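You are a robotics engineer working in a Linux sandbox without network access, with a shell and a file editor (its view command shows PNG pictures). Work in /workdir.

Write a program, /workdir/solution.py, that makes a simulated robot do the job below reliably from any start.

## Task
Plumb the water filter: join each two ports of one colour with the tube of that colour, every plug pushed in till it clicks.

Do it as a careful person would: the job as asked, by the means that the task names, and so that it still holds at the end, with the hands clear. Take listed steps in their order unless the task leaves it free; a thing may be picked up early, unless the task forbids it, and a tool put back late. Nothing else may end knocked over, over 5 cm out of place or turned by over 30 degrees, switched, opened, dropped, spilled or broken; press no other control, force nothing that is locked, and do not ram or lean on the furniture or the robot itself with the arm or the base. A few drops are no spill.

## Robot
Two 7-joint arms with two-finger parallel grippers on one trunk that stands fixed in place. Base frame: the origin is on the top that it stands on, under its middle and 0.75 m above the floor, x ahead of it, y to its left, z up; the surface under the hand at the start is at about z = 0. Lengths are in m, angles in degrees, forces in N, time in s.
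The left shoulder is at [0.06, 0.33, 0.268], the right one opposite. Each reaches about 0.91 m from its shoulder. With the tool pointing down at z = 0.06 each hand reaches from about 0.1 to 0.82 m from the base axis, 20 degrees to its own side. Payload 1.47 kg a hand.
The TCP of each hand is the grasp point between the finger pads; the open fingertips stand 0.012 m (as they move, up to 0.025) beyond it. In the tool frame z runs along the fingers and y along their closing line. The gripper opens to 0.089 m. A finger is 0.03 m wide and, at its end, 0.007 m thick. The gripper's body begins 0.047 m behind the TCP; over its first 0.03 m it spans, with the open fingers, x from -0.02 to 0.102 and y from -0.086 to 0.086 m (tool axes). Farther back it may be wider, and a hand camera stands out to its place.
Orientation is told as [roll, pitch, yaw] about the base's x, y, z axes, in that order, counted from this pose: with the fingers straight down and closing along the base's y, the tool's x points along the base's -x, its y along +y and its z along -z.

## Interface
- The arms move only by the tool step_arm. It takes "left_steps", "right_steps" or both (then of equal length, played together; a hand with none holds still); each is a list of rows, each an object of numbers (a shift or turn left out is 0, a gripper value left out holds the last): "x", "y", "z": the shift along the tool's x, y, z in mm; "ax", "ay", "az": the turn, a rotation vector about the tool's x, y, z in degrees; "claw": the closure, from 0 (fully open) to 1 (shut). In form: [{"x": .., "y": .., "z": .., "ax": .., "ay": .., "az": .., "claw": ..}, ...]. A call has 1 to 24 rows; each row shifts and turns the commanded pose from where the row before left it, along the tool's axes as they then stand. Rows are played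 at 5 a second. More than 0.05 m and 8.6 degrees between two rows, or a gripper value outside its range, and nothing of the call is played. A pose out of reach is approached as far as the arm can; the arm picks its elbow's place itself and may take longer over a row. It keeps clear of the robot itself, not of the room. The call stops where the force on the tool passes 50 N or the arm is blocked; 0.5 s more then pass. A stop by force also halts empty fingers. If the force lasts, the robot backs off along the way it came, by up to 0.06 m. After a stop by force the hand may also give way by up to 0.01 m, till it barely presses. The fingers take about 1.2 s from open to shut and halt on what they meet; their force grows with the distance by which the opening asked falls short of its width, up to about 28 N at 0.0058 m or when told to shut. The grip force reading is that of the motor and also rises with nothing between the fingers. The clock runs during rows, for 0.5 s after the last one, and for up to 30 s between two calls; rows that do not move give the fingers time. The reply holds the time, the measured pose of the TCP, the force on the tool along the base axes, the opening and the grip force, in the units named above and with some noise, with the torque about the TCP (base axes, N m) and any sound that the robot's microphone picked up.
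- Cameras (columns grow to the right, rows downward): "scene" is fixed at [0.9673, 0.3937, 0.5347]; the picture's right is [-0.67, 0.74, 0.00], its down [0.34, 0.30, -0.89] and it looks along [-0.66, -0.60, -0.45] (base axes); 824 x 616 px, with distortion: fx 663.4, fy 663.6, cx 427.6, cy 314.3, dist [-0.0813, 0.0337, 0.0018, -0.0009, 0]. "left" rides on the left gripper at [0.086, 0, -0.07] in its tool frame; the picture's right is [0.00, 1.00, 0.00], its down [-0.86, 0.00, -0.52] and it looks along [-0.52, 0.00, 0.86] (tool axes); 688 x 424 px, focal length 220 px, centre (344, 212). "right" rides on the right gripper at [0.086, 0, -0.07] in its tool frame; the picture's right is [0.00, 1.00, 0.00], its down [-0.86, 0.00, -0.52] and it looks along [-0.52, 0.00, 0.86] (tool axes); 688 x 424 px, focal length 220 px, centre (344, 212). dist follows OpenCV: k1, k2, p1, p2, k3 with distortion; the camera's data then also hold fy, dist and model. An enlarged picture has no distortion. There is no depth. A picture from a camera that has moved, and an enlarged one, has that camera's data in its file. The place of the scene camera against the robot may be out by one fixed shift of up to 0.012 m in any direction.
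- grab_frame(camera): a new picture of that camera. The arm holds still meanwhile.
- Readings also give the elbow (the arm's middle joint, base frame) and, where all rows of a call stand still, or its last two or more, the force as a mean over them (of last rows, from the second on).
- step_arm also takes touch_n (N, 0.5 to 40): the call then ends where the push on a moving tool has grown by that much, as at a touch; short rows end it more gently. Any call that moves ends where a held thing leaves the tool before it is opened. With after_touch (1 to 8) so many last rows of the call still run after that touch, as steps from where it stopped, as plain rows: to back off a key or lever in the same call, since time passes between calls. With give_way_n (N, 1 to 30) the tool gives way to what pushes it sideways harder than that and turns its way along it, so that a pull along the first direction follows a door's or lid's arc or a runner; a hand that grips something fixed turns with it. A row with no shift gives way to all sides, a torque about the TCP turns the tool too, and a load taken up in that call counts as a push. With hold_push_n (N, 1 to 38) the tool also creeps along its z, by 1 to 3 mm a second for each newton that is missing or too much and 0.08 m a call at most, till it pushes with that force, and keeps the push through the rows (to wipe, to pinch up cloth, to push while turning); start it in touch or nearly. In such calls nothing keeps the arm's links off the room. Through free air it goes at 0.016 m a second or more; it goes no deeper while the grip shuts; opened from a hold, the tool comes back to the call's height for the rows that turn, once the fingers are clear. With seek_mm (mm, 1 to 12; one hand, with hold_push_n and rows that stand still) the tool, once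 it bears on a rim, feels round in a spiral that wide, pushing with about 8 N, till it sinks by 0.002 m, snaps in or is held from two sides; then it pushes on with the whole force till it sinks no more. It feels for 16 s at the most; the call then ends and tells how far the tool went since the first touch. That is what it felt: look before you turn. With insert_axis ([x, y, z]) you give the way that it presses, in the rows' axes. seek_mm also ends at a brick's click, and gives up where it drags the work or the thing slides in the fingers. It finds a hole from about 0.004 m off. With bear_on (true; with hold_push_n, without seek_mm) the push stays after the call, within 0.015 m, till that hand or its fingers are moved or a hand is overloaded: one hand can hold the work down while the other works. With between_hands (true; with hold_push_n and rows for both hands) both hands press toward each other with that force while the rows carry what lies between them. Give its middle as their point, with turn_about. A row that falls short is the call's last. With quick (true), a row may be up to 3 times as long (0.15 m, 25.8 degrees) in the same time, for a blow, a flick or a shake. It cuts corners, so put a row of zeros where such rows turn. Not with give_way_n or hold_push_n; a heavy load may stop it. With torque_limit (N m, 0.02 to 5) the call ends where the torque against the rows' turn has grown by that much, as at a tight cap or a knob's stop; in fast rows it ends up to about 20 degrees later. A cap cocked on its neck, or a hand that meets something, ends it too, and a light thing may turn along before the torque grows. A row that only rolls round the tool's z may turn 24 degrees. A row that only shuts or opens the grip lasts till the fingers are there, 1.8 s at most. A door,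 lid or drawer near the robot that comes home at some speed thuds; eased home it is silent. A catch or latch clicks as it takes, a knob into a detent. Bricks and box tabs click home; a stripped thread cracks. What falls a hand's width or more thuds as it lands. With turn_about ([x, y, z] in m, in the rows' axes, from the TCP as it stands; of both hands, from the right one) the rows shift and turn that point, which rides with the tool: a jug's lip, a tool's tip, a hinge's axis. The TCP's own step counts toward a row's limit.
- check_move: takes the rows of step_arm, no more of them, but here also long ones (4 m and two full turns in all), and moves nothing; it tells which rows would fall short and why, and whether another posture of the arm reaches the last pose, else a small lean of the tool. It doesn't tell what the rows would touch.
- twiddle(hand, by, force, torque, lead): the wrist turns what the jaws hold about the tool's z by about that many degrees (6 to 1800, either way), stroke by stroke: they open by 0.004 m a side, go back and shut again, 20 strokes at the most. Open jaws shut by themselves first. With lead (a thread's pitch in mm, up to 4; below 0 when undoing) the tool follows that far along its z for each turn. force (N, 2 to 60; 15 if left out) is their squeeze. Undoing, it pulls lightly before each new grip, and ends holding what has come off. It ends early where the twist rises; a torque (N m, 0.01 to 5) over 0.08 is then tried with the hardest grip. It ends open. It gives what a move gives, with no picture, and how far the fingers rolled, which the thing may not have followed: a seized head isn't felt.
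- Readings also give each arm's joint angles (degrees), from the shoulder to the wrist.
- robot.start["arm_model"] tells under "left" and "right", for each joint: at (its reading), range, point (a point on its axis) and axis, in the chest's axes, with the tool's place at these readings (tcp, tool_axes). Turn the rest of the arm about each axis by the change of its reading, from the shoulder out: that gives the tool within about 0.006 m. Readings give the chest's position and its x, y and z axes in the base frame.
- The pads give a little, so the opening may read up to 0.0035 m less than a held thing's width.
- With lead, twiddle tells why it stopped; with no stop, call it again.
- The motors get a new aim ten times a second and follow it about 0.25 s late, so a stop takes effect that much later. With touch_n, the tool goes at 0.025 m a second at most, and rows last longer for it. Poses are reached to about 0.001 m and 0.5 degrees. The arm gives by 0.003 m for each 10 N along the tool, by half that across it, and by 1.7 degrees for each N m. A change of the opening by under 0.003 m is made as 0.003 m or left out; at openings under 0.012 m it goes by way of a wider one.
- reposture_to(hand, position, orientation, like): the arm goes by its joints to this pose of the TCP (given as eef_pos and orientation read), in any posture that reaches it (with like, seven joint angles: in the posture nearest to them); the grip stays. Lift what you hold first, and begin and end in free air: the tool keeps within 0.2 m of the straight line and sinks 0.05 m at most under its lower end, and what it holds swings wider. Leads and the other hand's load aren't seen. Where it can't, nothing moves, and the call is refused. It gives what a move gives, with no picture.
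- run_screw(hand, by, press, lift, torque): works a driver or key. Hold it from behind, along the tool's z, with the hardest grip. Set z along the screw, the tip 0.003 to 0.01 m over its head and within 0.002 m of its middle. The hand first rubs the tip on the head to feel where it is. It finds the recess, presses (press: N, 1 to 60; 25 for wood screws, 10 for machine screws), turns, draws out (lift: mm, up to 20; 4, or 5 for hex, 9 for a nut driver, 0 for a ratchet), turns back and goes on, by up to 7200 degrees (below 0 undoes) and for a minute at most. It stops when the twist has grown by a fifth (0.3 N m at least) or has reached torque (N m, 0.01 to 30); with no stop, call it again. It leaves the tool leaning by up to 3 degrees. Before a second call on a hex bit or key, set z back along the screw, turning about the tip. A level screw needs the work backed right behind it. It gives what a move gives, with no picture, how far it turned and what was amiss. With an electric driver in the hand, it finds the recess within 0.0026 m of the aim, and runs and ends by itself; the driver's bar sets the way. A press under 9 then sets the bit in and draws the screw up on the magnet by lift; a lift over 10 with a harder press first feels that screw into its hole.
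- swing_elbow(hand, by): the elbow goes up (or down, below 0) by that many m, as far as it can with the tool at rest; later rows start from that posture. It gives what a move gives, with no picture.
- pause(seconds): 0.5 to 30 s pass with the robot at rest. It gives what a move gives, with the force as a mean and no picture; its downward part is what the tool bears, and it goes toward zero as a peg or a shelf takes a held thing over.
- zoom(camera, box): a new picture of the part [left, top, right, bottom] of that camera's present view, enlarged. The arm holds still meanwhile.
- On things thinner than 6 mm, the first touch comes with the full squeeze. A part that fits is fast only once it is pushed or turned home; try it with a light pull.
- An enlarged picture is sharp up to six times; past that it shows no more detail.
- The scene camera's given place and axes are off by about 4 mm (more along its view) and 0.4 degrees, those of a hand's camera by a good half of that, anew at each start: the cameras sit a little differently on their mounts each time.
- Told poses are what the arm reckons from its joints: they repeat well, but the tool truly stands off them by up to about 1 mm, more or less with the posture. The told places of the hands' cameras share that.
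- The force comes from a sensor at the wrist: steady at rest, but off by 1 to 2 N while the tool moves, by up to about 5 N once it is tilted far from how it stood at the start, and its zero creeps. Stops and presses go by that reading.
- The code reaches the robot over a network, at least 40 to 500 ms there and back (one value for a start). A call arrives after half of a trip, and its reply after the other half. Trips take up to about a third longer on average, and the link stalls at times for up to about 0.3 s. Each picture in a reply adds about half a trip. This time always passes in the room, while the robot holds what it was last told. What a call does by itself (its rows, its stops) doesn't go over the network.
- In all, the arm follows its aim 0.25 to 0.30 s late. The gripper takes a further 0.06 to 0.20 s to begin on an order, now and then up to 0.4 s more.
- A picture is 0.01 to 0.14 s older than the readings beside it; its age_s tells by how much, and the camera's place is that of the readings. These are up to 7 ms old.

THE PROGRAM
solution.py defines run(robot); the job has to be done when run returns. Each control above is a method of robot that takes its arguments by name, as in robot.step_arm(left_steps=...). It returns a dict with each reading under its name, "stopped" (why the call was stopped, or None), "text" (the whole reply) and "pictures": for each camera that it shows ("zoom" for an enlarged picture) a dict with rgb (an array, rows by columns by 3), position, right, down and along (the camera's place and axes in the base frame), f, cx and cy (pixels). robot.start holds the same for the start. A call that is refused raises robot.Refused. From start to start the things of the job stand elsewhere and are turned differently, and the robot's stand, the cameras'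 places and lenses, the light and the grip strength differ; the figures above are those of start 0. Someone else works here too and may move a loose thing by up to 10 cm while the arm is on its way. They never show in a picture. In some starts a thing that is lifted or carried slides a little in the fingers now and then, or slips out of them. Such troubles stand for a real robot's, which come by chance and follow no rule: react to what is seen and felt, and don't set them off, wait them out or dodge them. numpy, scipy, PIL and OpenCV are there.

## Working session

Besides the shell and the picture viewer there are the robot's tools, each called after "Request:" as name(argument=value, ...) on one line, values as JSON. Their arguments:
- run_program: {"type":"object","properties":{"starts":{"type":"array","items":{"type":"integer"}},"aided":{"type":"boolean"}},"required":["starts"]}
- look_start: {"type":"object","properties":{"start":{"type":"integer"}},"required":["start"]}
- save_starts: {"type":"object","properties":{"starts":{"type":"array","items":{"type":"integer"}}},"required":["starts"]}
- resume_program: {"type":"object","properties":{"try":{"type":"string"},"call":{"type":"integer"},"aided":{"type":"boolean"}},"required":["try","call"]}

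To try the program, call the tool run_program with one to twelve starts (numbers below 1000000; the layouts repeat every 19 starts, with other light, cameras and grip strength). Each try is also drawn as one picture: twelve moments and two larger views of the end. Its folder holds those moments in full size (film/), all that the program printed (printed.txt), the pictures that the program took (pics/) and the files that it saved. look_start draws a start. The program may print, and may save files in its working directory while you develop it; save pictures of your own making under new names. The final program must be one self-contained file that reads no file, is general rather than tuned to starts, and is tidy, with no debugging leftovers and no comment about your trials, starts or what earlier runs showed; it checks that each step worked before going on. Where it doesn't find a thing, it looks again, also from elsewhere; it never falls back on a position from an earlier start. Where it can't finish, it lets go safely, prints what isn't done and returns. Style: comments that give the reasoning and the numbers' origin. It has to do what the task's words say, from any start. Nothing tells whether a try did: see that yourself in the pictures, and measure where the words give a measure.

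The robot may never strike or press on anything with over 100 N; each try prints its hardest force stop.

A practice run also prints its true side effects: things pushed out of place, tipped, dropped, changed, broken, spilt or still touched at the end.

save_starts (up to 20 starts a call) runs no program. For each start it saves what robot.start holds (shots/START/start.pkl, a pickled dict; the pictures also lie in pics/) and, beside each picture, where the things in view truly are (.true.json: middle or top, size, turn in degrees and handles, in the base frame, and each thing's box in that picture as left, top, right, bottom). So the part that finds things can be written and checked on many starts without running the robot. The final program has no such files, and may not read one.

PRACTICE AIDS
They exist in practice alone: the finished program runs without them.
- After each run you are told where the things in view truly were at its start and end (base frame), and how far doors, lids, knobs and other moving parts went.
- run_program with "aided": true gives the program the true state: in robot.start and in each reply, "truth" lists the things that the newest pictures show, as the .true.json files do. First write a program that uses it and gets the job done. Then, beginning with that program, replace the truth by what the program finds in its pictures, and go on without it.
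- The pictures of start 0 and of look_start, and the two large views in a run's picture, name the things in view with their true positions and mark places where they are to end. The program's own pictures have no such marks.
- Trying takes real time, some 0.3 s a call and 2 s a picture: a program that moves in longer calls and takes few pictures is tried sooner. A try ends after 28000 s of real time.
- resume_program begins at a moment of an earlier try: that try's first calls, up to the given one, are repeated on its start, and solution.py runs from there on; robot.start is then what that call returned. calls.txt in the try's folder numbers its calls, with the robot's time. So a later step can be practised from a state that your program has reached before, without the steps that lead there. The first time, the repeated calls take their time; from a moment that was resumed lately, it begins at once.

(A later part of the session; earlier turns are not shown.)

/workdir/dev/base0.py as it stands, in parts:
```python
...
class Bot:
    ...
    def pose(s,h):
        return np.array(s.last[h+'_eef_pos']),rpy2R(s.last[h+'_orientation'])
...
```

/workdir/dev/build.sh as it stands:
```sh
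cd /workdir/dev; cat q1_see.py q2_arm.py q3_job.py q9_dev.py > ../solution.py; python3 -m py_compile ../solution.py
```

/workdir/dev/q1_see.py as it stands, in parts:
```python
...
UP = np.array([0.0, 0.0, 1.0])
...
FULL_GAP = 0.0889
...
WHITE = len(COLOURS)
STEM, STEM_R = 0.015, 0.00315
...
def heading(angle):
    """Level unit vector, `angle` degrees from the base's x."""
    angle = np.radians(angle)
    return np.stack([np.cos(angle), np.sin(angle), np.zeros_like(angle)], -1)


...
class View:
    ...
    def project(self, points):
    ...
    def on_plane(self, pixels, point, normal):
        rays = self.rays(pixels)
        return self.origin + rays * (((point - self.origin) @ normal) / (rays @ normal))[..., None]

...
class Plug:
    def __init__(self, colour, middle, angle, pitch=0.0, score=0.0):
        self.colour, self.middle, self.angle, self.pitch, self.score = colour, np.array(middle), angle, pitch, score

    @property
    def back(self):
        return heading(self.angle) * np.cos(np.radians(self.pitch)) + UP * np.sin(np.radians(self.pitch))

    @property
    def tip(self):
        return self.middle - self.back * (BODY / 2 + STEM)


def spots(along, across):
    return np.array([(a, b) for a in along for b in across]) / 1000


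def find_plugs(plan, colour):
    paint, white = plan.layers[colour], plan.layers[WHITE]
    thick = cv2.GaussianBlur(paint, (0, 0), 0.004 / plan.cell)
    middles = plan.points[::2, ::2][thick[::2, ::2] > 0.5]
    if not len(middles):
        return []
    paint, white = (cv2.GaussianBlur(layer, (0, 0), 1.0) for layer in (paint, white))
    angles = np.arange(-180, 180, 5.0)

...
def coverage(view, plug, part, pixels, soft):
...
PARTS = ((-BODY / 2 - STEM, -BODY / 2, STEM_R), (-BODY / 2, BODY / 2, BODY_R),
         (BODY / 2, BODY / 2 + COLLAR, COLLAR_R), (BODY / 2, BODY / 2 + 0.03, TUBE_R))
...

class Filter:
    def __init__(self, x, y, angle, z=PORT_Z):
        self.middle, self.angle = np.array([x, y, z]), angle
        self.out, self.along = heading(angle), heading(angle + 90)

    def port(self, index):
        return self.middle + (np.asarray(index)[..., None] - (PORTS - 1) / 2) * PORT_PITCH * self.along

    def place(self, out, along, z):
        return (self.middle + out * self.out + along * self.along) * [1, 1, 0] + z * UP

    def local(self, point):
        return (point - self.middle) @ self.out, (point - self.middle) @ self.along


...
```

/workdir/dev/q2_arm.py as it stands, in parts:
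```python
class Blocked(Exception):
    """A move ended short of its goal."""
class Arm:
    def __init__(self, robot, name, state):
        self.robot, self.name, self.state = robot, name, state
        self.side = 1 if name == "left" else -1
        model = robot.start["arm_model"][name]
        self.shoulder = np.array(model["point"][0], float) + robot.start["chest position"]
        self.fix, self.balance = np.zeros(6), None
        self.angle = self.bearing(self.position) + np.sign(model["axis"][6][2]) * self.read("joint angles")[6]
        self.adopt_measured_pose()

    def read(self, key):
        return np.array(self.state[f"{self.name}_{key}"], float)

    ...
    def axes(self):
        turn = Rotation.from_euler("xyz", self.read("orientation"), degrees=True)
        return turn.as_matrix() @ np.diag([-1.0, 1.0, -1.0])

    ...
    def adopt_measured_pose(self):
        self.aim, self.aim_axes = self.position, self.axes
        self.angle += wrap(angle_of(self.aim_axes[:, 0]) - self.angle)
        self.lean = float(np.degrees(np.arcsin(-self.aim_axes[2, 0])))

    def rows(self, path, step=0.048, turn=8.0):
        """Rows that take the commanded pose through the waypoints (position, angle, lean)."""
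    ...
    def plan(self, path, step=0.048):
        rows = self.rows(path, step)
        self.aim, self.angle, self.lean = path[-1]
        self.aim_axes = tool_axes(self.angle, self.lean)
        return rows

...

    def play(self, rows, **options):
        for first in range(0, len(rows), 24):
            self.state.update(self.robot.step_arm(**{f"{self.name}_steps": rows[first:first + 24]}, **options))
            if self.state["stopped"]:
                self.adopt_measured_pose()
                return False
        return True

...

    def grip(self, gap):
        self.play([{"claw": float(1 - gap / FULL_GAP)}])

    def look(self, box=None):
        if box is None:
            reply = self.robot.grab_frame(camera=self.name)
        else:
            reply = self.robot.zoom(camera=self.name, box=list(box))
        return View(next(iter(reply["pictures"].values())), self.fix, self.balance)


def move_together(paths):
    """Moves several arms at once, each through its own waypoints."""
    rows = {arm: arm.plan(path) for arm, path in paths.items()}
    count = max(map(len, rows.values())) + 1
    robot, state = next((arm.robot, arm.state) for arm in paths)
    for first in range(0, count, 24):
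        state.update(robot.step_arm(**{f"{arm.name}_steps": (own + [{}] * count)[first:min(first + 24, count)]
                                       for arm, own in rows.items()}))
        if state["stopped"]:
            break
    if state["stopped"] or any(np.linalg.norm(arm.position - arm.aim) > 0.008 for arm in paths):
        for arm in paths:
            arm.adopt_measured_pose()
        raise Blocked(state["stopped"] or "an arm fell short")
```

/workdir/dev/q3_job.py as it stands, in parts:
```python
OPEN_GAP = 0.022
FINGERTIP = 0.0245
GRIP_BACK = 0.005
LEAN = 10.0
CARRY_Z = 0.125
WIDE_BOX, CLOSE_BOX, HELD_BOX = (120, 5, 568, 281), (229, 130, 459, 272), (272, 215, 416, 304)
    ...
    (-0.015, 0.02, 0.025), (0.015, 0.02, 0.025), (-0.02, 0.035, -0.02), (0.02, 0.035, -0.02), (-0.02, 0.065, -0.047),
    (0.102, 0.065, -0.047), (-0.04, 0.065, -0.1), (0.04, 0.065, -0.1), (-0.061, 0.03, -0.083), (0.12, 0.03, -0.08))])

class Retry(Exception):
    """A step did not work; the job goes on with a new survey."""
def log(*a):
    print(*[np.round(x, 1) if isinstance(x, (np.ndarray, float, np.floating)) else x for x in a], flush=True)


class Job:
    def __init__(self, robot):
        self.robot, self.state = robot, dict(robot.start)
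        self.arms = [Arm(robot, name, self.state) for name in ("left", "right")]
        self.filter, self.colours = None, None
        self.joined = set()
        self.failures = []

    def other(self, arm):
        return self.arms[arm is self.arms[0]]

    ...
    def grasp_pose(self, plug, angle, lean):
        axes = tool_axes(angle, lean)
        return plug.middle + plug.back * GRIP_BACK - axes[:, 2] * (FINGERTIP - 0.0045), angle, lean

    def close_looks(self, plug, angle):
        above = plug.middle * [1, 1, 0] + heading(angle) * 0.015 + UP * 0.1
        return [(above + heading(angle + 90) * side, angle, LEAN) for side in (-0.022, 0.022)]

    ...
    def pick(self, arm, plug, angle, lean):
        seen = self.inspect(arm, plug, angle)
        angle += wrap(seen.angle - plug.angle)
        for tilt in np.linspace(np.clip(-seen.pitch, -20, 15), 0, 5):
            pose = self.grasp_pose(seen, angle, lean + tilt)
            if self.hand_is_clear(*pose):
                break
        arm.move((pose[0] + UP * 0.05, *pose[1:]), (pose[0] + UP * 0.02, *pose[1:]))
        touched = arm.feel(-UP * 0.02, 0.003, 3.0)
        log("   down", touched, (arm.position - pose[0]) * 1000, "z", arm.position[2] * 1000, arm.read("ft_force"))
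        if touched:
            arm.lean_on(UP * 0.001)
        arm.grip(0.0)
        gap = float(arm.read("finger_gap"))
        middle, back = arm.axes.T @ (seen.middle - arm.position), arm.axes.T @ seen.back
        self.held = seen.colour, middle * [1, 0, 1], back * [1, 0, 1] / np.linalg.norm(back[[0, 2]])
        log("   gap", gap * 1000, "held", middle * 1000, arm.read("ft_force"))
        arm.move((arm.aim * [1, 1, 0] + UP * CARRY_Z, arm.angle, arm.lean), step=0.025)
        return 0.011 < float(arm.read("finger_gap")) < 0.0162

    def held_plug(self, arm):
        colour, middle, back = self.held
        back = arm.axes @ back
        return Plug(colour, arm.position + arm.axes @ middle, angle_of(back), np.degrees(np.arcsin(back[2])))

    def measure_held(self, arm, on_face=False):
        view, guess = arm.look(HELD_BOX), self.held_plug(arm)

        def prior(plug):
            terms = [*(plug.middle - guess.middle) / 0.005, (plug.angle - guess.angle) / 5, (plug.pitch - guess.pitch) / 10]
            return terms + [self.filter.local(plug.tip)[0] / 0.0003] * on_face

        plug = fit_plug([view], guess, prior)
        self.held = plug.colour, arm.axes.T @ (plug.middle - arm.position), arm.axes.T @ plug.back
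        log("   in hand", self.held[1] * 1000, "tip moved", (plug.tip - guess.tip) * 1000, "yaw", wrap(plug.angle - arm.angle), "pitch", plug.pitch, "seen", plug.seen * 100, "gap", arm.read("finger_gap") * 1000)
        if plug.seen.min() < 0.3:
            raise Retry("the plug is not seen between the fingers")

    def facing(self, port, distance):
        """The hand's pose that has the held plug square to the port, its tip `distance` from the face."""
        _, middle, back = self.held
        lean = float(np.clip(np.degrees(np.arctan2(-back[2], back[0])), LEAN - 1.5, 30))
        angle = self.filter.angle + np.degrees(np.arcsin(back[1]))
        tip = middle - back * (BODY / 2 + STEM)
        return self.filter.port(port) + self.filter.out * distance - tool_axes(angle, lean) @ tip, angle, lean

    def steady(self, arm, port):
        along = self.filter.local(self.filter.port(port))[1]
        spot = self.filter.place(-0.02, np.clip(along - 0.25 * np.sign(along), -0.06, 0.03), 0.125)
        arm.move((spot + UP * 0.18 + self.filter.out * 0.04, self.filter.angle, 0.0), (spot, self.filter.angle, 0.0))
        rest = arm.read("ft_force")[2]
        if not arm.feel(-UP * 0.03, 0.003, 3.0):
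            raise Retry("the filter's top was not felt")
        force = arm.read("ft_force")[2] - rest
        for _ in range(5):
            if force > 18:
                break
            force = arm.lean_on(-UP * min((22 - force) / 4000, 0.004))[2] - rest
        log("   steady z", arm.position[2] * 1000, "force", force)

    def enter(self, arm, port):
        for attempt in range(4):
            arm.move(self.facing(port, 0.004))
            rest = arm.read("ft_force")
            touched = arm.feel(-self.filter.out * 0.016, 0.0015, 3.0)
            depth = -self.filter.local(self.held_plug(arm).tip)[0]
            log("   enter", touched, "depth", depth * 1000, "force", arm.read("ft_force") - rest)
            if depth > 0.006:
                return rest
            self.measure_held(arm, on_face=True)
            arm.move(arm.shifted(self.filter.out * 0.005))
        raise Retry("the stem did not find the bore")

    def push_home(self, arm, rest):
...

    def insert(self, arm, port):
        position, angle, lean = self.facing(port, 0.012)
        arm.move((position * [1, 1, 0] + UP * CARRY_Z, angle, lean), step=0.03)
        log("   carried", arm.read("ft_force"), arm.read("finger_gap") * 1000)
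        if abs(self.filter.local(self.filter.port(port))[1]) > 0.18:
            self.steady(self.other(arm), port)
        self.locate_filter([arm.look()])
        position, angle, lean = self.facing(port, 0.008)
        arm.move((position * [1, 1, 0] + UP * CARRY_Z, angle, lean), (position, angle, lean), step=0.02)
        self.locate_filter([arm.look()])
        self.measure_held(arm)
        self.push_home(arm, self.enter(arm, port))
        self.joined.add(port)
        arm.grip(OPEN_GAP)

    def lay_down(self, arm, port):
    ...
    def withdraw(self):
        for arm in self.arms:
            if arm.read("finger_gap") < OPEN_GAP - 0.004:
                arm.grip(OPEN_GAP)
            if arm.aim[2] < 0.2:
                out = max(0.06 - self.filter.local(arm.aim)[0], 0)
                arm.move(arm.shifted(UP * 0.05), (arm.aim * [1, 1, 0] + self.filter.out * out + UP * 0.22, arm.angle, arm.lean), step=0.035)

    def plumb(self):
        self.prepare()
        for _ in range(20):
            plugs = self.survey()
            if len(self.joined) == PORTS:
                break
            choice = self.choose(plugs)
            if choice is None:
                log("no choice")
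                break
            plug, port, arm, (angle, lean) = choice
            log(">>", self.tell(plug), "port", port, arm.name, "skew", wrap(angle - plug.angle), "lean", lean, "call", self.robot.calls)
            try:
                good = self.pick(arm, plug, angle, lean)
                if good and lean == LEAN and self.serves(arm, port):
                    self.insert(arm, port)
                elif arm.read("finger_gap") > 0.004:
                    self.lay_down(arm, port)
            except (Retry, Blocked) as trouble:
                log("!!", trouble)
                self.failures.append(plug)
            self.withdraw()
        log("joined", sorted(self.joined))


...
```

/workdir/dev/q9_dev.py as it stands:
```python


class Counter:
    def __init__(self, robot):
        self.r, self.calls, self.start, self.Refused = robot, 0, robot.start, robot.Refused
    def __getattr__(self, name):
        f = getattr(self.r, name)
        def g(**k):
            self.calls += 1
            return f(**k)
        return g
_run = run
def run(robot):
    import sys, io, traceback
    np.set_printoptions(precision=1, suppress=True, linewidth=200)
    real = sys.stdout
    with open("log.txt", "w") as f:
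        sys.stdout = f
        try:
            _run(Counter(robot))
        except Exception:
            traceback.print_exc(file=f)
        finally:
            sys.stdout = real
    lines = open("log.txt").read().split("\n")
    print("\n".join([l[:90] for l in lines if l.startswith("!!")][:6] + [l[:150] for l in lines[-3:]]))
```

```bash
cd /workdir/dev; python3 - <<'E'
s=open('q1_see.py').read()
s=s.replace('''class Filter:''','''def find_tip(view, plug):
    """Shift of the stem's tip, across the line of sight, from where `plug` has it; and how well it matched."""
    depth = (plug.tip - view.origin) @ view.axes[:, 2]
    scale = view.focal[0] / depth
    half, search = int(0.008 * scale), int(0.009 * scale)
    centre = np.rint(view.project(plug.tip)).astype(int)
    steps = np.arange(-half, half + 1)
    pixels = (centre + np.stack(np.meshgrid(steps, steps), -1)).reshape(-1, 2)
    band = coverage(view, plug, PARTS[0], pixels, 0.0016 * scale)
    front = (pixels - centre) @ (view.project(plug.tip) - view.project(plug.middle)) > 0
    inside, outside = (band > 0.5) & (band < 1) & front, (band < 0.5) & (band > 0) & front
    kernel = (inside / inside.sum() - outside / outside.sum()).reshape(len(steps), -1).astype(np.float32)
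    thin = cv2.getStructuringElement(cv2.MORPH_ELLIPSE, (int(0.002 * scale) | 1,) * 2)
    white = cv2.morphologyEx(view.labels[WHITE], cv2.MORPH_OPEN, thin)
    patch = cv2.getRectSubPix(white, (2 * (half + search) + 1,) * 2, tuple(map(float, centre)))
    _, match, _, corner = cv2.minMaxLoc(cv2.matchTemplate(patch, kernel, cv2.TM_CCORR))
    return view.axes[:, :2] @ (np.array(corner) - search) / scale, match


class Filter:''')
open('q1_see.py','w').write(s)

s=open('q2_arm.py').read()
i=s.index('    def play(');j=s.index('    def grip(')
s=s[:i]+'''    @property
    def force(self):
        return self.read("mean force" if f"{self.name}_mean force" in self.state else "ft_force")

    def move(self, *path, step=0.048):
        self.rig.move({self: path}, step)

    def shifted(self, shift):
        return self.aim + shift, self.angle, self.lean

    def feel(self, shift, step, force):
        """A guarded straight move; True if it ended at a touch."""
        return not self.rig.play({self: self.plan([self.shifted(shift)], step)}, touch_n=force)

    def lean_on(self, shift):
        """A small step while in contact; gives the force on the tool once it stands still."""
        if not self.rig.play({self: self.plan([self.shifted(shift)]) + [{}, {}]}):
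            raise Blocked(self.state["stopped"])
        return self.force

'''+s[j:]
s=s.replace('''        self.play([{"claw": float(1 - gap / FULL_GAP)}])''','''        self.rig.play({self: [{"claw": float(1 - gap / FULL_GAP)}]})''')
s=s.replace('''    def __init__(self, robot, name, state):
        self.robot, self.name, self.state = robot, name, state
''','''    def __init__(self, rig, name):
        self.rig, self.robot, self.state, self.name = rig, rig.robot, rig.state, name
        robot = rig.robot
''')
s=s[:s.index('def move_together')]+'''class Rig:
    """Both arms and their latest readings."""

    def __init__(self, robot):
        self.robot, self.state = robot, dict(robot.start)
        self.arms = [Arm(self, name) for name in ("left", "right")]

    def play(self, rows, **options):
        """Plays each arm's rows, 24 to a call; False if a call was stopped."""
        count = max(map(len, rows.values()))
        for first in range(0, count, 24):
            steps = {f"{arm.name}_steps": (own + [{}] * count)[first:min(first + 24, count)] for arm, own in rows.items()}
            reply = self.robot.step_arm(**steps, **options)
            self.state.clear()
            self.state.update(reply)
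            if reply["stopped"]:
                if "changed by" not in reply["stopped"]: log("   STOP", reply["stopped"])
                for arm in self.arms:
                    arm.adopt_measured_pose()
                return False
        return True

    def move(self, paths, step=0.048):
        for _ in range(3):
            if not self.play({arm: arm.plan(path, step) + [{}] for arm, path in paths.items()}):
                if "left the tool" in self.state["stopped"] and all(arm.read("finger_gap") > 0.018 for arm in paths):
                    continue
                raise Blocked(self.state["stopped"])
            short = [arm for arm in paths if np.linalg.norm(arm.position - arm.aim) > 0.006]
            if not short:
                return
            log("   short", [(arm.name, np.round((arm.position - arm.aim) * 1000), arm.force) for arm in short])
            if any(np.linalg.norm(arm.force) > 6 for arm in short):
                raise Blocked("something is in the way")
            self.play({arm: [{}, {}] for arm in short})
            for arm in short:
                if np.linalg.norm(arm.position - arm.aim) > 0.006:
                    arm.adopt_measured_pose()
            paths = {arm: paths[arm][-1:] for arm in short}
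        raise Blocked("the pose is out of reach")
'''
open('q2_arm.py','w').write(s)

s=open('q3_job.py').read()
s=s.replace('''        self.robot, self.state = robot, dict(robot.start)
        self.arms = [Arm(robot, name, self.state) for name in ("left", "right")]
''','''        self.robot, self.rig = robot, Rig(robot)
        self.arms, self.state = self.rig.arms, self.rig.state
''').replace('move_together(','self.rig.move(').replace('LEAN = 10.0','LEAN = 4.0').replace("LEAN - 1.5, 30","0, 30")
s=s.replace('''(-0.061, 0.03, -0.083), ''','''(-0.04, 0.03, -0.083), ''')
s=s.replace("heading(angle) * 0.015 + UP * 0.1\n","heading(angle) * 0.012 + UP * 0.1\n").replace("angle, LEAN) for side in (-0.022","angle, 8.0) for side in (-0.022")
s=s.replace("(FINGERTIP - 0.0045)","(FINGERTIP - 0.006)")
s=s.replace('''        arm.move((pose[0] + UP * 0.05, *pose[1:]), (pose[0] + UP * 0.02, *pose[1:]))
        touched = arm.feel(-UP * 0.02, 0.003, 3.0)
''','''        arm.move((pose[0] + UP * 0.05, *pose[1:]), (pose[0] + UP * 0.02, *pose[1:]))
        touched = arm.feel(-UP * (0.02 if seen.middle[2] > 0.01 else 0.022), 0.003, 3.0)
''').replace('''        if touched:
            arm.lean_on(UP * 0.001)
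''','')
i=s.index('    def measure_held');j=s.index('    def facing')
s=s[:i]+'''    def measure_held(self, arm, on_face=False):
        view, plug = arm.look(HELD_BOX), self.held_plug(arm)
        shift, match = find_tip(view, plug)
        if match < 0.4:
            log("   tip match", match * 100)
            raise Retry("the plug is not seen between the fingers")
        if on_face:
            shift = view.on_plane(view.project(plug.tip + shift), self.filter.middle, self.filter.out) - plug.tip
        self.held = plug.colour, self.held[1] + arm.axes.T @ shift, self.held[2]
        log("   in hand", self.held[1] * 1000, "tip moved", shift * 1000, "match", int(match * 100), "gap", arm.read("finger_gap") * 1000)

'''+s[j:]
i=s.index('    def enter');j=s.index('    def insert')
s=s[:i]+'''    def push(self, arm, port):
        """Pushes the stem in step by step. True at the click; False if the tip stands on the face."""
        out = self.filter.out
        arm.move(self.facing(port, 0.002))
        rest = arm.lean_on(0 * out)
        trace = []
        for _ in range(30):
            depth = -self.filter.local(self.held_plug(arm).tip)[0]
            force = arm.lean_on(-out * 0.002) - rest
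            depth = -self.filter.local(self.held_plug(arm).tip)[0]
            clicked = "snap" in self.state["text"] or "click" in self.state["text"]
            trace.append(f"{depth*1000:.1f}:{force @ out:.0f}")
            missed = force @ out > 8 and depth < 0.005
            if clicked or missed or force @ out > 32 or depth > STEM + 0.006:
                break
        log("   push", " ".join(trace), "click" * clicked, "side", force, "holder", self.other(arm).force[2])
        if missed:
            arm.lean_on(out * 0.002)
            return False
        pull = arm.lean_on(out * ((arm.position - arm.aim) @ out + 0.003)) - rest
        log("   pull", pull)
        if not clicked and pull @ out > -3:
            raise Retry("the plug did not click")
        arm.lean_on(-out * 0.002)
        return True

'''+s[j:]
s=s.replace('''        self.push_home(arm, self.enter(arm, port))
        self.joined.add(port)
        arm.grip(OPEN_GAP)
''','''        for _ in range(4):
            if self.push(arm, port):
                self.joined.add(port)
                arm.grip(OPEN_GAP)
                return
            self.measure_held(arm, on_face=True)
            arm.move(arm.shifted(self.filter.out * 0.006))
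        raise Retry("the stem did not find the bore")
''')
s=s.replace('rest = arm.read("ft_force")[2]','rest = arm.force[2]').replace('force = arm.read("ft_force")[2] - rest','force = arm.force[2] - rest')
s=s.replace('''            self.withdraw()
''','''            self.withdraw()
            self.robot.grab_frame(camera="scene") if 0 else None
''')
open('q3_job.py','w').write(s)
E
sh build.sh
```

```text
(no output)
```

Request:
run_program(starts=[5,14,2])

```text
start 5: the program ran to its end; ended at 568 s after 455 calls; force stops 1, the hardest at 50 N; side effects: none; picture: runs/013_start5/film.png
truly, at the start (base frame, m): green tube middle [0.482, -0.238, 0.004]; green plug middle [0.371, -0.238, 0.007], turned 74.0 degrees; green plug middle [0.387, -0.18, 0.007], turned 74.0 degrees; red tube middle [0.474, -0.081, 0.004]; red plug middle [0.372, -0.122, 0.007], turned 96.0 degrees; red plug middle [0.366, -0.062, 0.007], turned 96.0 degrees; orange tube middle [0.516, 0.049, 0.004]; orange plug middle [0.419, -0.001, 0.007], turned 102.0 degrees; orange plug middle [0.406, 0.058, 0.007], turned 102.0 degrees; blue tube middle [0.475, 0.17, 0.004]; blue plug middle [0.367, 0.15, 0.007], turned 85.0 degrees; blue plug middle [0.372, 0.21, 0.007], turned 85.0 degrees; yellow tube middle [0.501, 0.285, 0.004]; yellow plug middle [0.399, 0.245, 0.007], turned 96.0 degrees; yellow plug middle [0.393, 0.305, 0.007], turned 96.0 degrees; purple tube middle [0.53, 0.455, 0.004]
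truly, at the end (base frame, m): green tube middle [0.426, -0.075, 0.03]; green plug middle [0.321, -0.09, 0.055], turned 81.0 degrees; green plug middle [0.319, -0.064, 0.006], turned 98.0 degrees; red tube middle [0.426, 0.044, 0.027]; red plug middle [0.321, 0.026, 0.055], turned 86.0 degrees; red plug middle [0.322, 0.05, 0.006], turned 102.0 degrees; orange tube middle [0.517, 0.049, 0.004]; orange plug middle [0.419, 0.007, 0.007], turned 97.0 degrees; orange plug middle [0.408, 0.052, 0.007], turned 103.0 degrees; blue tube middle [0.412, 0.199, 0.052]; blue plug middle [0.322, 0.085, 0.055], turned 93.0 degrees; blue plug middle [0.327, 0.315, 0.055], turned 86.0 degrees; yellow tube middle [0.501, 0.285, 0.004]; yellow plug middle [0.399, 0.245, 0.007], turned 96.0 degrees; yellow plug middle [0.393, 0.305, 0.007], turned 95.0 degrees; purple tube middle [0.425, 0.273, 0.063]
!! the plug is not seen between the fingers
!! the plug is not seen between the fingers
!! stopped in row 3 (left hand): the held thing left the tool; the commanded pose is now t
!! something is in the way
!! stopped in row 3 (right hand): the held thing left the tool; the commanded pose is now 
!! stopped in row 3 (right hand): the held thing left the tool; the commanded pose is now 
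   gap 0.0 held [-2.   1.9 34.7] [-0.1  0.3  0.4]
joined [3, 5, 6, 9, 10]

start 14: the program ran to its end; ended at 676 s after 538 calls; force stops 2, the hardest at 50 N; side effects: none; picture: runs/013_start14/film.png
truly, at the start (base frame, m): green tube middle [0.547, -0.215, 0.004]; green plug middle [0.446, -0.259, 0.007], turned 98.0 degrees; green plug middle [0.438, -0.199, 0.007], turned 98.0 degrees; red tube middle [0.532, -0.082, 0.004]; red plug middle [0.431, -0.128, 0.007], turned 99.0 degrees; red plug middle [0.422, -0.068, 0.007], turned 99.0 degrees; orange tube middle [0.484, 0.033, 0.004]; orange plug middle [0.376, 0.012, 0.007], turned 85.0 degrees; orange plug middle [0.381, 0.071, 0.007], turned 86.0 degrees; blue tube middle [0.523, 0.189, 0.005]; blue plug middle [0.417, 0.212, 0.007], turned -88.0 degrees; blue plug middle [0.417, 0.172, 0.007], turned -97.0 degrees; yellow tube middle [0.471, 0.321, 0.004]; yellow plug middle [0.396, 0.24, 0.007], turned 122.0 degrees; yellow plug middle [0.365, 0.292, 0.007], turned 122.0 degrees; purple tube middle [0.461, 0.476, 0.004]
truly, at the end (base frame, m): green tube middle [0.433, 0.188, 0.048]; green plug middle [0.334, 0.181, 0.008], turned -74.0 degrees; green plug middle [0.329, 0.159, 0.055], turned -87.0 degrees; red tube middle [0.438, -0.014, 0.01]; red plug middle [0.35, 0.04, 0.008], turned 51.0 degrees; red plug middle [0.336, -0.022, 0.007], turned 98.0 degrees; orange tube middle [0.439, -0.027, 0.024]; orange plug middle [0.34, 0.01, 0.008], turned 59.0 degrees; orange plug middle [0.342, -0.015, 0.055], turned 93.0 degrees; blue tube middle [0.404, 0.223, 0.052]; blue plug middle [0.31, 0.331, 0.055], turned -88.0 degrees; blue plug middle [0.327, 0.102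, 0.055], turned -81.0 degrees; yellow tube middle [0.471, 0.321, 0.004]; yellow plug middle [0.396, 0.24, 0.007], turned 122.0 degrees; yellow plug middle [0.365, 0.291, 0.007], turned 122.0 degrees; purple tube middle [0.416, 0.343, 0.056]
!! the plug did not click
!! something is in the way
!! something is in the way
!! something is in the way
!! the plug did not click
!! something is in the way
   gap 0.0 held [-4.4 -2.9 28.1] [ 0.2 -0.6  3. ]
joined [3, 6, 7, 10, 11]

start 2: the program ran to its end; ended at 732 s after 532 calls; force stops 0; side effects: none; picture: runs/013_start2/film.png
truly, at the start (base frame, m): green tube middle [0.586, -0.145, 0.004]; green plug middle [0.475, -0.154, 0.007], turned 79.0 degrees; green plug middle [0.489, -0.091, 0.007], turned 77.0 degrees; red tube middle [0.474, -0.078, 0.005]; red plug middle [0.371, -0.095, 0.007], turned 91.0 degrees; red plug middle [0.37, -0.035, 0.007], turned 91.0 degrees; orange tube middle [0.53, 0.119, 0.004]; orange plug middle [0.422, 0.103, 0.007], turned 83.0 degrees; orange plug middle [0.429, 0.163, 0.007], turned 83.0 degrees; blue tube middle [0.465, 0.156, 0.006]; blue plug middle [0.357, 0.124, 0.007], turned 86.0 degrees; blue plug middle [0.362, 0.17, 0.007], turned 90.0 degrees; yellow tube middle [0.468, 0.239, 0.004]; yellow plug middle [0.36, 0.222, 0.007], turned 83.0 degrees; yellow plug middle [0.367, 0.282, 0.007], turned 83.0 degrees; purple tube middle [0.54, 0.33, 0.004]
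truly, at the end (base frame, m): green tube middle [0.412, 0.055, 0.036]; green plug middle [0.314, -0.049, 0.042], turned 96.0 degrees; green plug middle [0.338, 0.189, 0.011], turned 47.0 degrees; red tube middle [0.399, 0.082, 0.03]; red plug middle [0.3, 0.066, 0.042], turned 95.0 degrees; red plug middle [0.312, 0.04, 0.007], turned 141.0 degrees; orange tube middle [0.53, 0.119, 0.004]; orange plug middle [0.422, 0.103, 0.007], turned 83.0 degrees; orange plug middle [0.429, 0.163, 0.007], turned 83.0 degrees; blue tube middle [0.405, 0.176, 0.017]; blue plug middle [0.296, 0.124, 0.041], turned 95.0 degrees; blue plug middle [0.307, 0.229, 0.007], turned 78.0 degrees; yellow tube middle [0.468, 0.225, 0.004]; yellow plug middle [0.36, 0.208, 0.007], turned 82.0 degrees; yellow plug middle [0.367, 0.265, 0.007], turned 85.0 degrees; purple tube middle [0.38, 0.369, 0.026]
!! the plug is not seen between the fingers
!! the plug did not click
!! the plug is not seen between the fingers
!! the plug did not click
!! something is in the way
!! the plug is not seen between the fingers
   gap 0.0 held [-3.7 -3.7 19.9] [0.4 0.  1.1]
joined [3, 5, 6, 11]
```

```bash
cd /workdir; for s in 5; do echo == $s; tail -n +6 runs/013_start$s/log.txt | grep -v "filter \[\|survey" | cut -c1-170 | head -130; done
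```

```text
== 5
>> p d130 s347 a30 q0.98 port 9 left skew 0.0 lean 4.0 call 28
   close p d129 s347 a30 q0.88 z 6.5 pitch 3.5 seen [71.5 80.6]
   down True [-0.3  0.4  0.3] z 25.6 [-0.4 -0.1  0.5]
   gap 14.8 held [-4.9  0.6 19.2] [-0.2  0.   0.4]
   carried [ 0.1  0.  -0.3] 14.8
   steady z 104.6 force 18.3
   in hand [-5.9  0.5 18.5] tip moved [-1.  -0.4  0.7] match 44 gap 14.8
   push -0.4:-0 2.0:0 2.5:2 2.5:5 2.5:10  side [10.   1.  -6.5] holder 18.5
   in hand [-3.2  1.  17.3] tip moved [ 2.7 -0.7  1.1] match 47 gap 14.8
   push -0.1:1 1.3:2 2.2:4 3.2:6 5.0:5 6.4:8 6.6:10 7.7:12 8.6:15 11.8:14 13.2:14 click side [14.1  1.8 -5.2] holder 18.5
   pull [-3.9 -0.   4.2]
>> p d75 s315 a-35 q0.92 port 11 left skew 0.0 lean 4.0 call 78
   close p d75 s314 a-37 q0.92 z 8.8 pitch 6.5 seen [89.3 89.1]
   down False [ 0.2 -0.2 -0.9] z 26.9 [ 0.1  0.2 -0.1]
   gap 14.8 held [-5.1 -0.  17.8] [ 0.   0.5 -0.2]
   carried [ 0.1  0.  -0.3] 14.8
   steady z 104.9 force 19.6
   tip match 33.1
!! the plug is not seen between the fingers
>> p d28 s295 a-15 q0.91 port 11 left skew 15.0 lean 4.0 call 103
   close p d28 s294 a-20 q0.80 z 8.6 pitch -31.0 seen [76.4 71.2]
   down True [ 0.1 -0.1  5.4] z 28.9 [0.  0.4 1. ]
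   gap 14.3 held [-4.4 -0.3 23.7] [2.2 1.  1.4]
   carried [-0.3  0.2  0.1] 13.3
   steady z 104.9 force 19.4
   tip match 18.1
!! the plug is not seen between the fingers
>> p d29 s299 a-15 q0.92 port 11 left skew 15.0 lean 4.0 call 128
   close p d29 s299 a-17 q0.82 z 7.3 pitch 6.3 seen [81.7 91.2]
   down True [ 0.4 -0.1  6.7] z 33.0 [-0.1  0.1  0.1]
   gap 8.8 held [-6.6 -1.3 27.7] [0.  0.3 5.3]
   STOP stopped in row 3 (left hand): the held thing left the tool; the commanded pose is now the measured one
!! stopped in row 3 (left hand): the held thing left the tool; the commanded pose is now the measured one
>> b d70 s164 a-0 q0.94 port 10 left skew 0.0 lean 4.0 call 142
   close b d69 s164 a-1 q0.93 z 5.7 pitch 2.1 seen [87.  90.6]
   down True [0.1 0.1 1.7] z 26.0 [-0.4  0.5  1. ]
   gap 14.8 held [-5.   0.1 20.5] [ 0.1 -0.4  0.2]
   carried [-0.2  0.2 -0.5] 14.8
   steady z 104.9 force 18.6
   in hand [-5.8  0.7 20.1] tip moved [-0.7 -0.6  0.5] match 61 gap 14.8
   push 0.4:-0 2.6:-0 2.9:3 2.9:6 2.8:9  side [ 9.2 -0.4 -5.6] holder 18.5
   in hand [-2.9  1.1 18.9] tip moved [ 2.8 -0.7  1. ] match 67 gap 14.8
   push -0.5:0 1.5:1 2.3:4 3.2:6 6.4:5 6.9:7 7.6:10 8.1:11 9.0:14 13.1:11 click side [10.6 -3.1 -4.4] holder 18.4
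   pull [-2.2  0.1  3.2]
>> b d69 s135 a40 q0.96 port 6 left skew 0.0 lean 4.0 call 191
   close b d69 s135 a39 q0.96 z 6.3 pitch 3.3 seen [92.8 84.8]
   down True [-0.4 -0.4  0.4] z 25.5 [-0.3  0.3  0.6]
   gap 14.8 held [-4.4 -0.1 19.3] [-0.2 -0.3  0.6]
   carried [-0.4  0.5  0.2] 14.8
   in hand [-4.9  0.8 18.9] tip moved [-0.6 -0.8  0.4] match 50 gap 14.8
   push -0.5:0 1.9:-0 3.6:1 4.5:3 5.3:5 8.7:3 9.1:6 9.8:8 10.7:11 11.9:14 15.8:10 click side [ 9.8 -1.4 -4.2] holder 0.4
   pull [-4.2 -1.4  1.5]
>> r d97 s-162 a10 q0.97 port 5 right skew 0.0 lean 4.0 call 225
   close r d96 s-162 a11 q0.97 z 7.1 pitch 0.4 seen [97.4 89. ]
   down True [1.  0.1 0.7] z 26.2 [ 0.3 -0.1  0.8]
   gap 14.8 held [-6.1  0.1 19.6] [0.5 0.3 0.3]
   carried [ 0.3  0.3 -0.2] 14.8
   in hand [-6.  -2.4 19.6] tip moved [ 0.3  2.4 -0.1] match 96 gap 14.8
   push -0.8:2 1.4:3 2.0:4 3.1:6 6.3:4 7.0:6 7.4:8 8.0:11 8.4:13 8.9:16 13.1:12 click side [12.6  1.  -2.7] holder 0.2
   pull [-1.6 -0.   2.8]
>> g d104 s-282 a-10 q0.93 port 3 right skew 0.0 lean 4.0 call 259
   close g d105 s-281 a-11 q0.95 z 6.7 pitch 0.9 seen [94.9 89. ]
   down True [-0.4 -0.4  0.8] z 26.0 [0.3 0.3 0.1]
   gap 14.8 held [-4.6 -0.4 19.6] [ 0.5  0.3 -0.2]
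   carried [ 0.7 -0.1 -0.3] 14.8
   in hand [-4.  -2.8 20. ] tip moved [ 0.8  2.7 -0.4] match 94 gap 14.8
   push -0.4:0 0.4:2 0.5:6 3.5:9  side [ 9.3 -1.2 -3.3] holder -0.1
   in hand [-0.4 -2.7 19.8] tip moved [ 3.6 -0.3 -0.1] match 93 gap 14.8
   push -1.2:1 0.0:3 3.3:2 4.2:4 4.7:7 5.2:10 6.0:13 10.4:9 click side [ 8.9 -2.3 -3.9] holder -0.1
   pull [-5.1  2.   1.4]
>> g d26 s-145 a35 q0.89 port 7 left skew -30.0 lean 4.0 call 301
   close g d29 s-148 a42 q0.78 z 15.4 pitch -31.8 seen [88.1 65.7]
   down False [ 0.3  0.1 -0.3] z 30.0 [0.3 0.5 0.3]
   gap 13.5 held [-5.1  1.3 19.1] [0.8 0.8 3.7]
   short [('left', array([ -4.,   9., -14.]), array([  0.4,   5.1, -31.9]))]
!! something is in the way
   STOP stopped in row 1 (left hand): the force on the tool passed its limit at 50 N (the readings are from after the stop); the commanded pose is now the measured one
   filter not seen
>> o d133 s-39 a15 q0.97 port 0 right skew 0.0 lean 4.0 call 315
   close o d133 s-38 a16 q0.95 z 6.6 pitch -0.8 seen [90.9 87.8]
   down True [0.8 0.4 4.2] z 29.1 [0.  0.  2.3]
   gap 11.2 held [-6.   0.9 27.2] [-0.1 -1.1  9.3]
   STOP stopped in row 3 (right hand): the held thing left the tool; the commanded pose is now the measured one
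!! stopped in row 3 (right hand): the held thing left the tool; the commanded pose is now the measured one
>> r d98 s9 a26 q0.69 port 8 left skew 0.0 lean 4.0 call 329
   close r d96 s12 a32 q0.46 z 8.4 pitch 11.7 seen [46. 73.]
   down True [ 0.4  0.1 10.9] z 38.6 [-0.2  0.3  0.2]
   gap 2.3 held [-6.7 -0.2 30.3] [-0.8 -0.2  2.4]
>> o d120 s-50 a11 q0.97 port 0 right skew 0.0 lean 4.0 call 343
   close o d121 s-48 a11 q0.94 z 8.0 pitch 1.1 seen [81.  86.9]
   down True [-0.9 -0.3 10.6] z 37.2 [0.  0.7 2.8]
   gap 0.0 held [-4.1  0.1 29.7] [0.9 0.5 3.9]
   STOP stopped in row 3 (right hand): the held thing left the tool; the commanded pose is now the measured one
!! stopped in row 3 (right hand): the held thing left the tool; the commanded pose is now the measured one
>> r d106 s3 a26 q0.69 port 8 left skew 0.0 lean 4.0 call 357
!! the plug is no longer where it was seen
>> r d97 s5 a26 q0.68 port 8 left skew 0.0 lean 4.0 call 366
!! the plug is no longer where it was seen
>> o d100 s-0 a16 q0.85 port 4 left skew 0.0 lean 4.0 call 375
   close o d114 s-51 a10 q0.48 z 5.1 pitch -0.4 seen [59.4 26.9]
   down True [ 0.8 -1.3 13.6] z 37.1 [-0.9  0.1  2.8]
   gap 0.0 held [-5.8 -0.9 33.5] [0.6 0.  4.5]
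>> o d115 s-51 a11 q0.96 port 0 right skew 0.0 lean 4.0 call 389
   close o d114 s-50 a11 q0.96 z 6.2 pitch -0.9 seen [93.8 86.2]
   down True [-1.7  0.3 10.5] z 35.1 [-1.2  0.3  2.1]
   STOP stopped in row 1 (right hand): the held thing left the tool; the commanded pose is now the measured one
   gap 0.0 held [-5.1  0.8 32. ] [0.5 0.6 1. ]
>> r d26 s-3 a21 q0.73 port 8 left skew -15.0 lean 4.0 call 403
   close r d27 s-6 a25 q0.64 z 14.7 pitch -41.3 seen [76.2 89.8]
   down True [ 1.8  1.6 17.2] z 46.1 [1.8 2.2 0.9]
   gap 0.0 held [ 1.2  0.7 32.5] [0.3 0.6 0. ]
>> g d20 s-115 a11 q0.63 port 7 left skew -15.0 lean 4.0 call 417
   close g d17 s-118 a18 q0.65 z 11.3 pitch -37.2 seen [86.3 95.8]
   down True [ 3.9  2.  18.1] z 44.5 [-0.1  3.5  1.3]
   gap 0.0 held [-4.6  1.7 34.7] [ 0.2  0.1 -0.3]
>> o d98 s2 a16 q0.89 port 4 left skew 0.0 lean 4.0 call 431
   close o d99 s1 a14 q0.56 z 6.4 pitch -0.2 seen [57.7 87.7]
   down True [ 0.4 -0.5  6.9] z 31.7 [-0.1 -0.3  1.7]
   gap 9.9 held [-5.  -1.  28.5] [-1.5  1.5  5.8]
   STOP stopped in row 2 (left hand): the held thing left the tool; the commanded pose is now the measured one
!! stopped in row 2 (left hand): the held thing left the tool; the commanded pose is now the measured one
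>> g d21 s-115 a11 q0.62 port 7 left skew -15.0 lean 4.0 call 445
   close g d20 s-118 a16 q0.65 z 10.6 pitch -36.3 seen [87.6 95.4]
   down True [ 3.2  2.3 17.7] z 42.8 [0.1 3.  2.1]
   gap 0.0 held [-2.   1.9 34.7] [-0.1  0.3  0.4]
joined [3, 5, 6, 9, 10]
```

View /workdir/runs/013_start5/film.png

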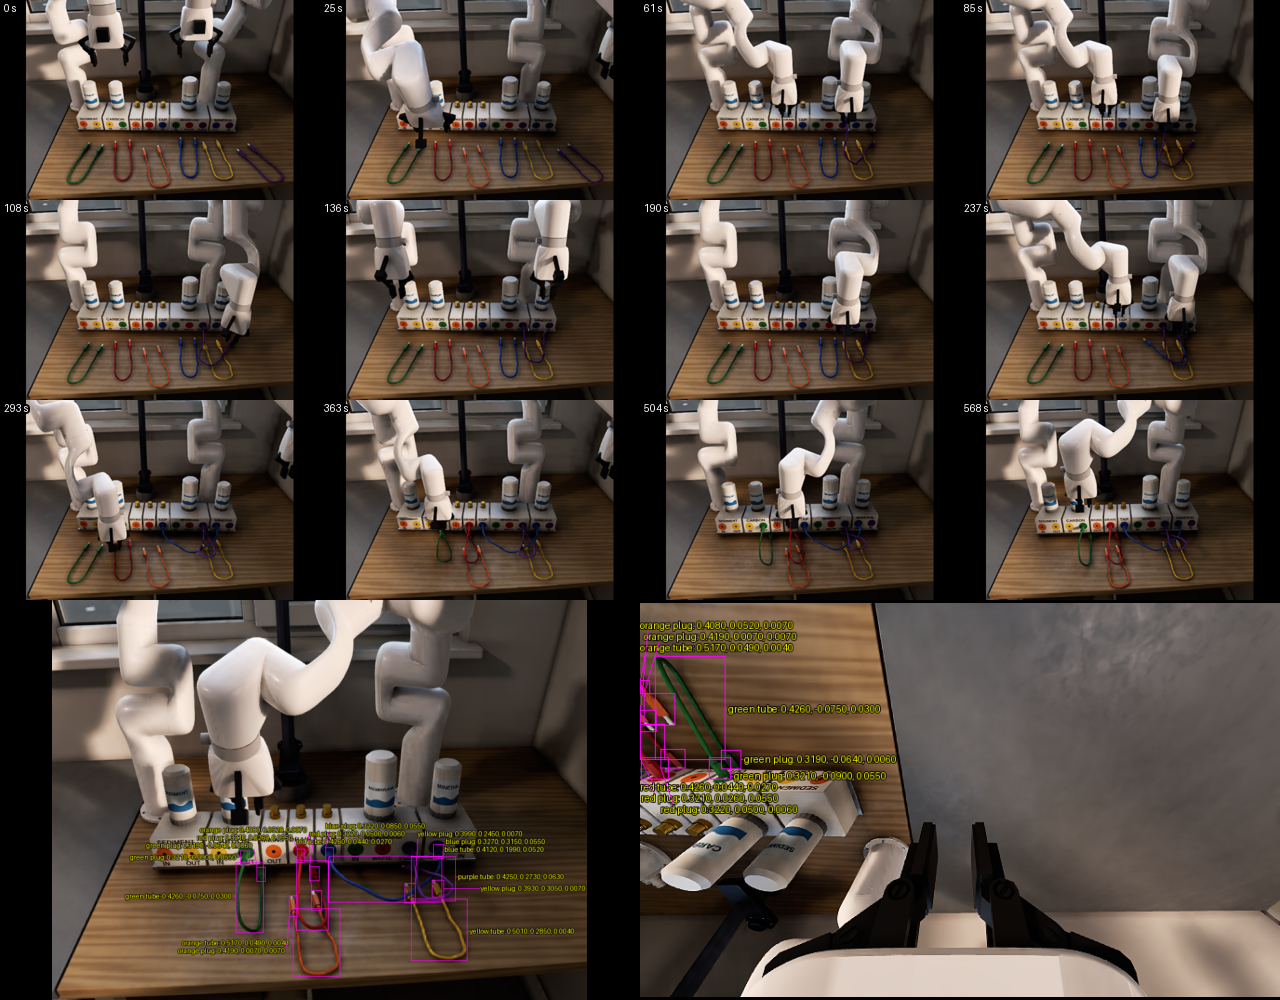

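```bash
cd /workdir; grep "filter \[\|filter not\|>>" runs/013_start5/log.txt | cut -c1-120 | tail -32; ls runs/013_start5/pics | grep png | tr '\n' ' '
```

```text
   filter [298.1  50.7  42.6] -4.6 [[4, 5, 6, 8, 10], [0, 1, 3, 4, 5, 6, 7]] rms um 688 
>> r d97 s-162 a10 q0.97 port 5 right skew 0.0 lean 4.0 call 225
   filter [297.4  51.4  41.3] -4.6 [[0, 1, 2, 3, 4, 6, 8]] rms um 112 
   filter [296.9  51.5  40.8] -4.6 [[1, 2, 3, 4, 8]] rms um 71 
   filter [297.8  50.8  42. ] -4.5 [[4, 5, 8, 10], [0, 1, 3, 4, 5, 7]] rms um 583 
>> g d104 s-282 a-10 q0.93 port 3 right skew 0.0 lean 4.0 call 259
   filter [296.9  51.6  41.1] -4.6 [[0, 1, 2, 4, 5, 8]] rms um 88 
   filter [297.2  51.6  41.2] -4.6 [[0, 1, 2, 4, 5]] rms um 53 
   filter [297.6  50.8  42.1] -4.5 [[4, 5, 8, 10], [0, 1, 3, 4, 5]] rms um 549 
>> g d26 s-145 a35 q0.89 port 7 left skew -30.0 lean 4.0 call 301
   filter not seen
>> o d133 s-39 a15 q0.97 port 0 right skew 0.0 lean 4.0 call 315
   filter [313.8  56.7  56.4] -1.2 [[5, 8, 10], [1, 2]] rms um 949 searched
>> r d98 s9 a26 q0.69 port 8 left skew 0.0 lean 4.0 call 329
   filter [307.4  56.6  45.2] -1.3 [[10], [1, 3]] rms um 1630 
>> o d120 s-50 a11 q0.97 port 0 right skew 0.0 lean 4.0 call 343
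   filter [306.7  58.9  43.6] -1.4 [[10], [3]] rms um 2109 searched
>> r d106 s3 a26 q0.69 port 8 left skew 0.0 lean 4.0 call 357
   filter [314.3  56.3  57.1] -1.3 [[8, 10], [4, 5]] rms um 435 
>> r d97 s5 a26 q0.68 port 8 left skew 0.0 lean 4.0 call 366
   filter [313.7  57.1  55. ] -1.3 [[1, 5]] rms um 185 
>> o d100 s-0 a16 q0.85 port 4 left skew 0.0 lean 4.0 call 375
   filter [315.   55.6  57.3] -1.2 [[10], [6]] rms um 154 
>> o d115 s-51 a11 q0.96 port 0 right skew 0.0 lean 4.0 call 389
   filter [303.5  56.6  40.8] -0.9 [[0, 1]] rms um 94 
>> r d26 s-3 a21 q0.73 port 8 left skew -15.0 lean 4.0 call 403
   filter [309.8  54.7  49.6] -1.3 [[8, 10]] rms um 759 
>> g d20 s-115 a11 q0.63 port 7 left skew -15.0 lean 4.0 call 417
   filter [315.8  55.4  57.2] -1.1 [[10], [5]] rms um 214 
>> o d98 s2 a16 q0.89 port 4 left skew 0.0 lean 4.0 call 431
   filter [307.9  54.4  43.3] -1.3 [[8], [1]] rms um 1463 
>> g d21 s-115 a11 q0.62 port 7 left skew -15.0 lean 4.0 call 445
000_left.png 000_right.png 000_scene.png 004_zoom.png 005_zoom.png 007_left.png 010_left.png 012_left.png 015_left.png 020_right.png 022_right.png 024_right.png 027_right.png 032_zoom.png 033_zoom.png 037_zoom.png 039_zoom.png 053_left.png 055_left.png 056_zoom.png 067_zoom.png 092_zoom.png 093_zoom.png 097_zoom.png 099_zoom.png 113_left.png 115_left.png 116_zoom.png 122_zoom.png 123_zoom.png 127_zoom.png 129_zoom.png 142_left.png 144_left.png 145_zoom.png 151_zoom.png 152_zoom.png 156_zoom.png 158_zoom.png 167_zoom.png 168_zoom.png 171_zoom.png 174_zoom.png 186_left.png 188_left.png 189_zoom.png 199_zoom.png 221_zoom.png 222_zoom.png 225_zoom.png 228_zoom.png 234_left.png 236_left.png 237_zoom.png 258_zoom.png 259_zoom.png 262_zoom.png 264_zoom.png 271_right.png 273_right.png 274_zoom.png 294_zoom.png 295_zoom.png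 299_zoom.png 301_zoom.png 307_right.png 309_right.png 310_zoom.png 319_zoom.png 337_zoom.png 338_zoom.png 343_zoom.png 345_zoom.png 354_zoom.png 355_zoom.png 358_zoom.png 360_zoom.png 369_zoom.png 370_zoom.png 373_zoom.png 375_zoom.png 383_zoom.png 384_zoom.png 388_zoom.png 390_zoom.png 398_zoom.png 399_zoom.png 402_zoom.png 404_zoom.png 408_zoom.png 409_zoom.png 412_zoom.png 414_zoom.png 417_zoom.png 418_zoom.png 421_zoom.png 423_zoom.png 432_zoom.png 433_zoom.png 436_zoom.png 438_zoom.png 446_zoom.png 447_zoom.png 451_zoom.png 453_zoom.png 461_zoom.png 462_zoom.png 465_zoom.png 467_zoom.png 476_zoom.png 477_zoom.png 480_zoom.png 482_zoom.png 490_zoom.png 491_zoom.png 494_zoom.png 496_zoom.png 
```

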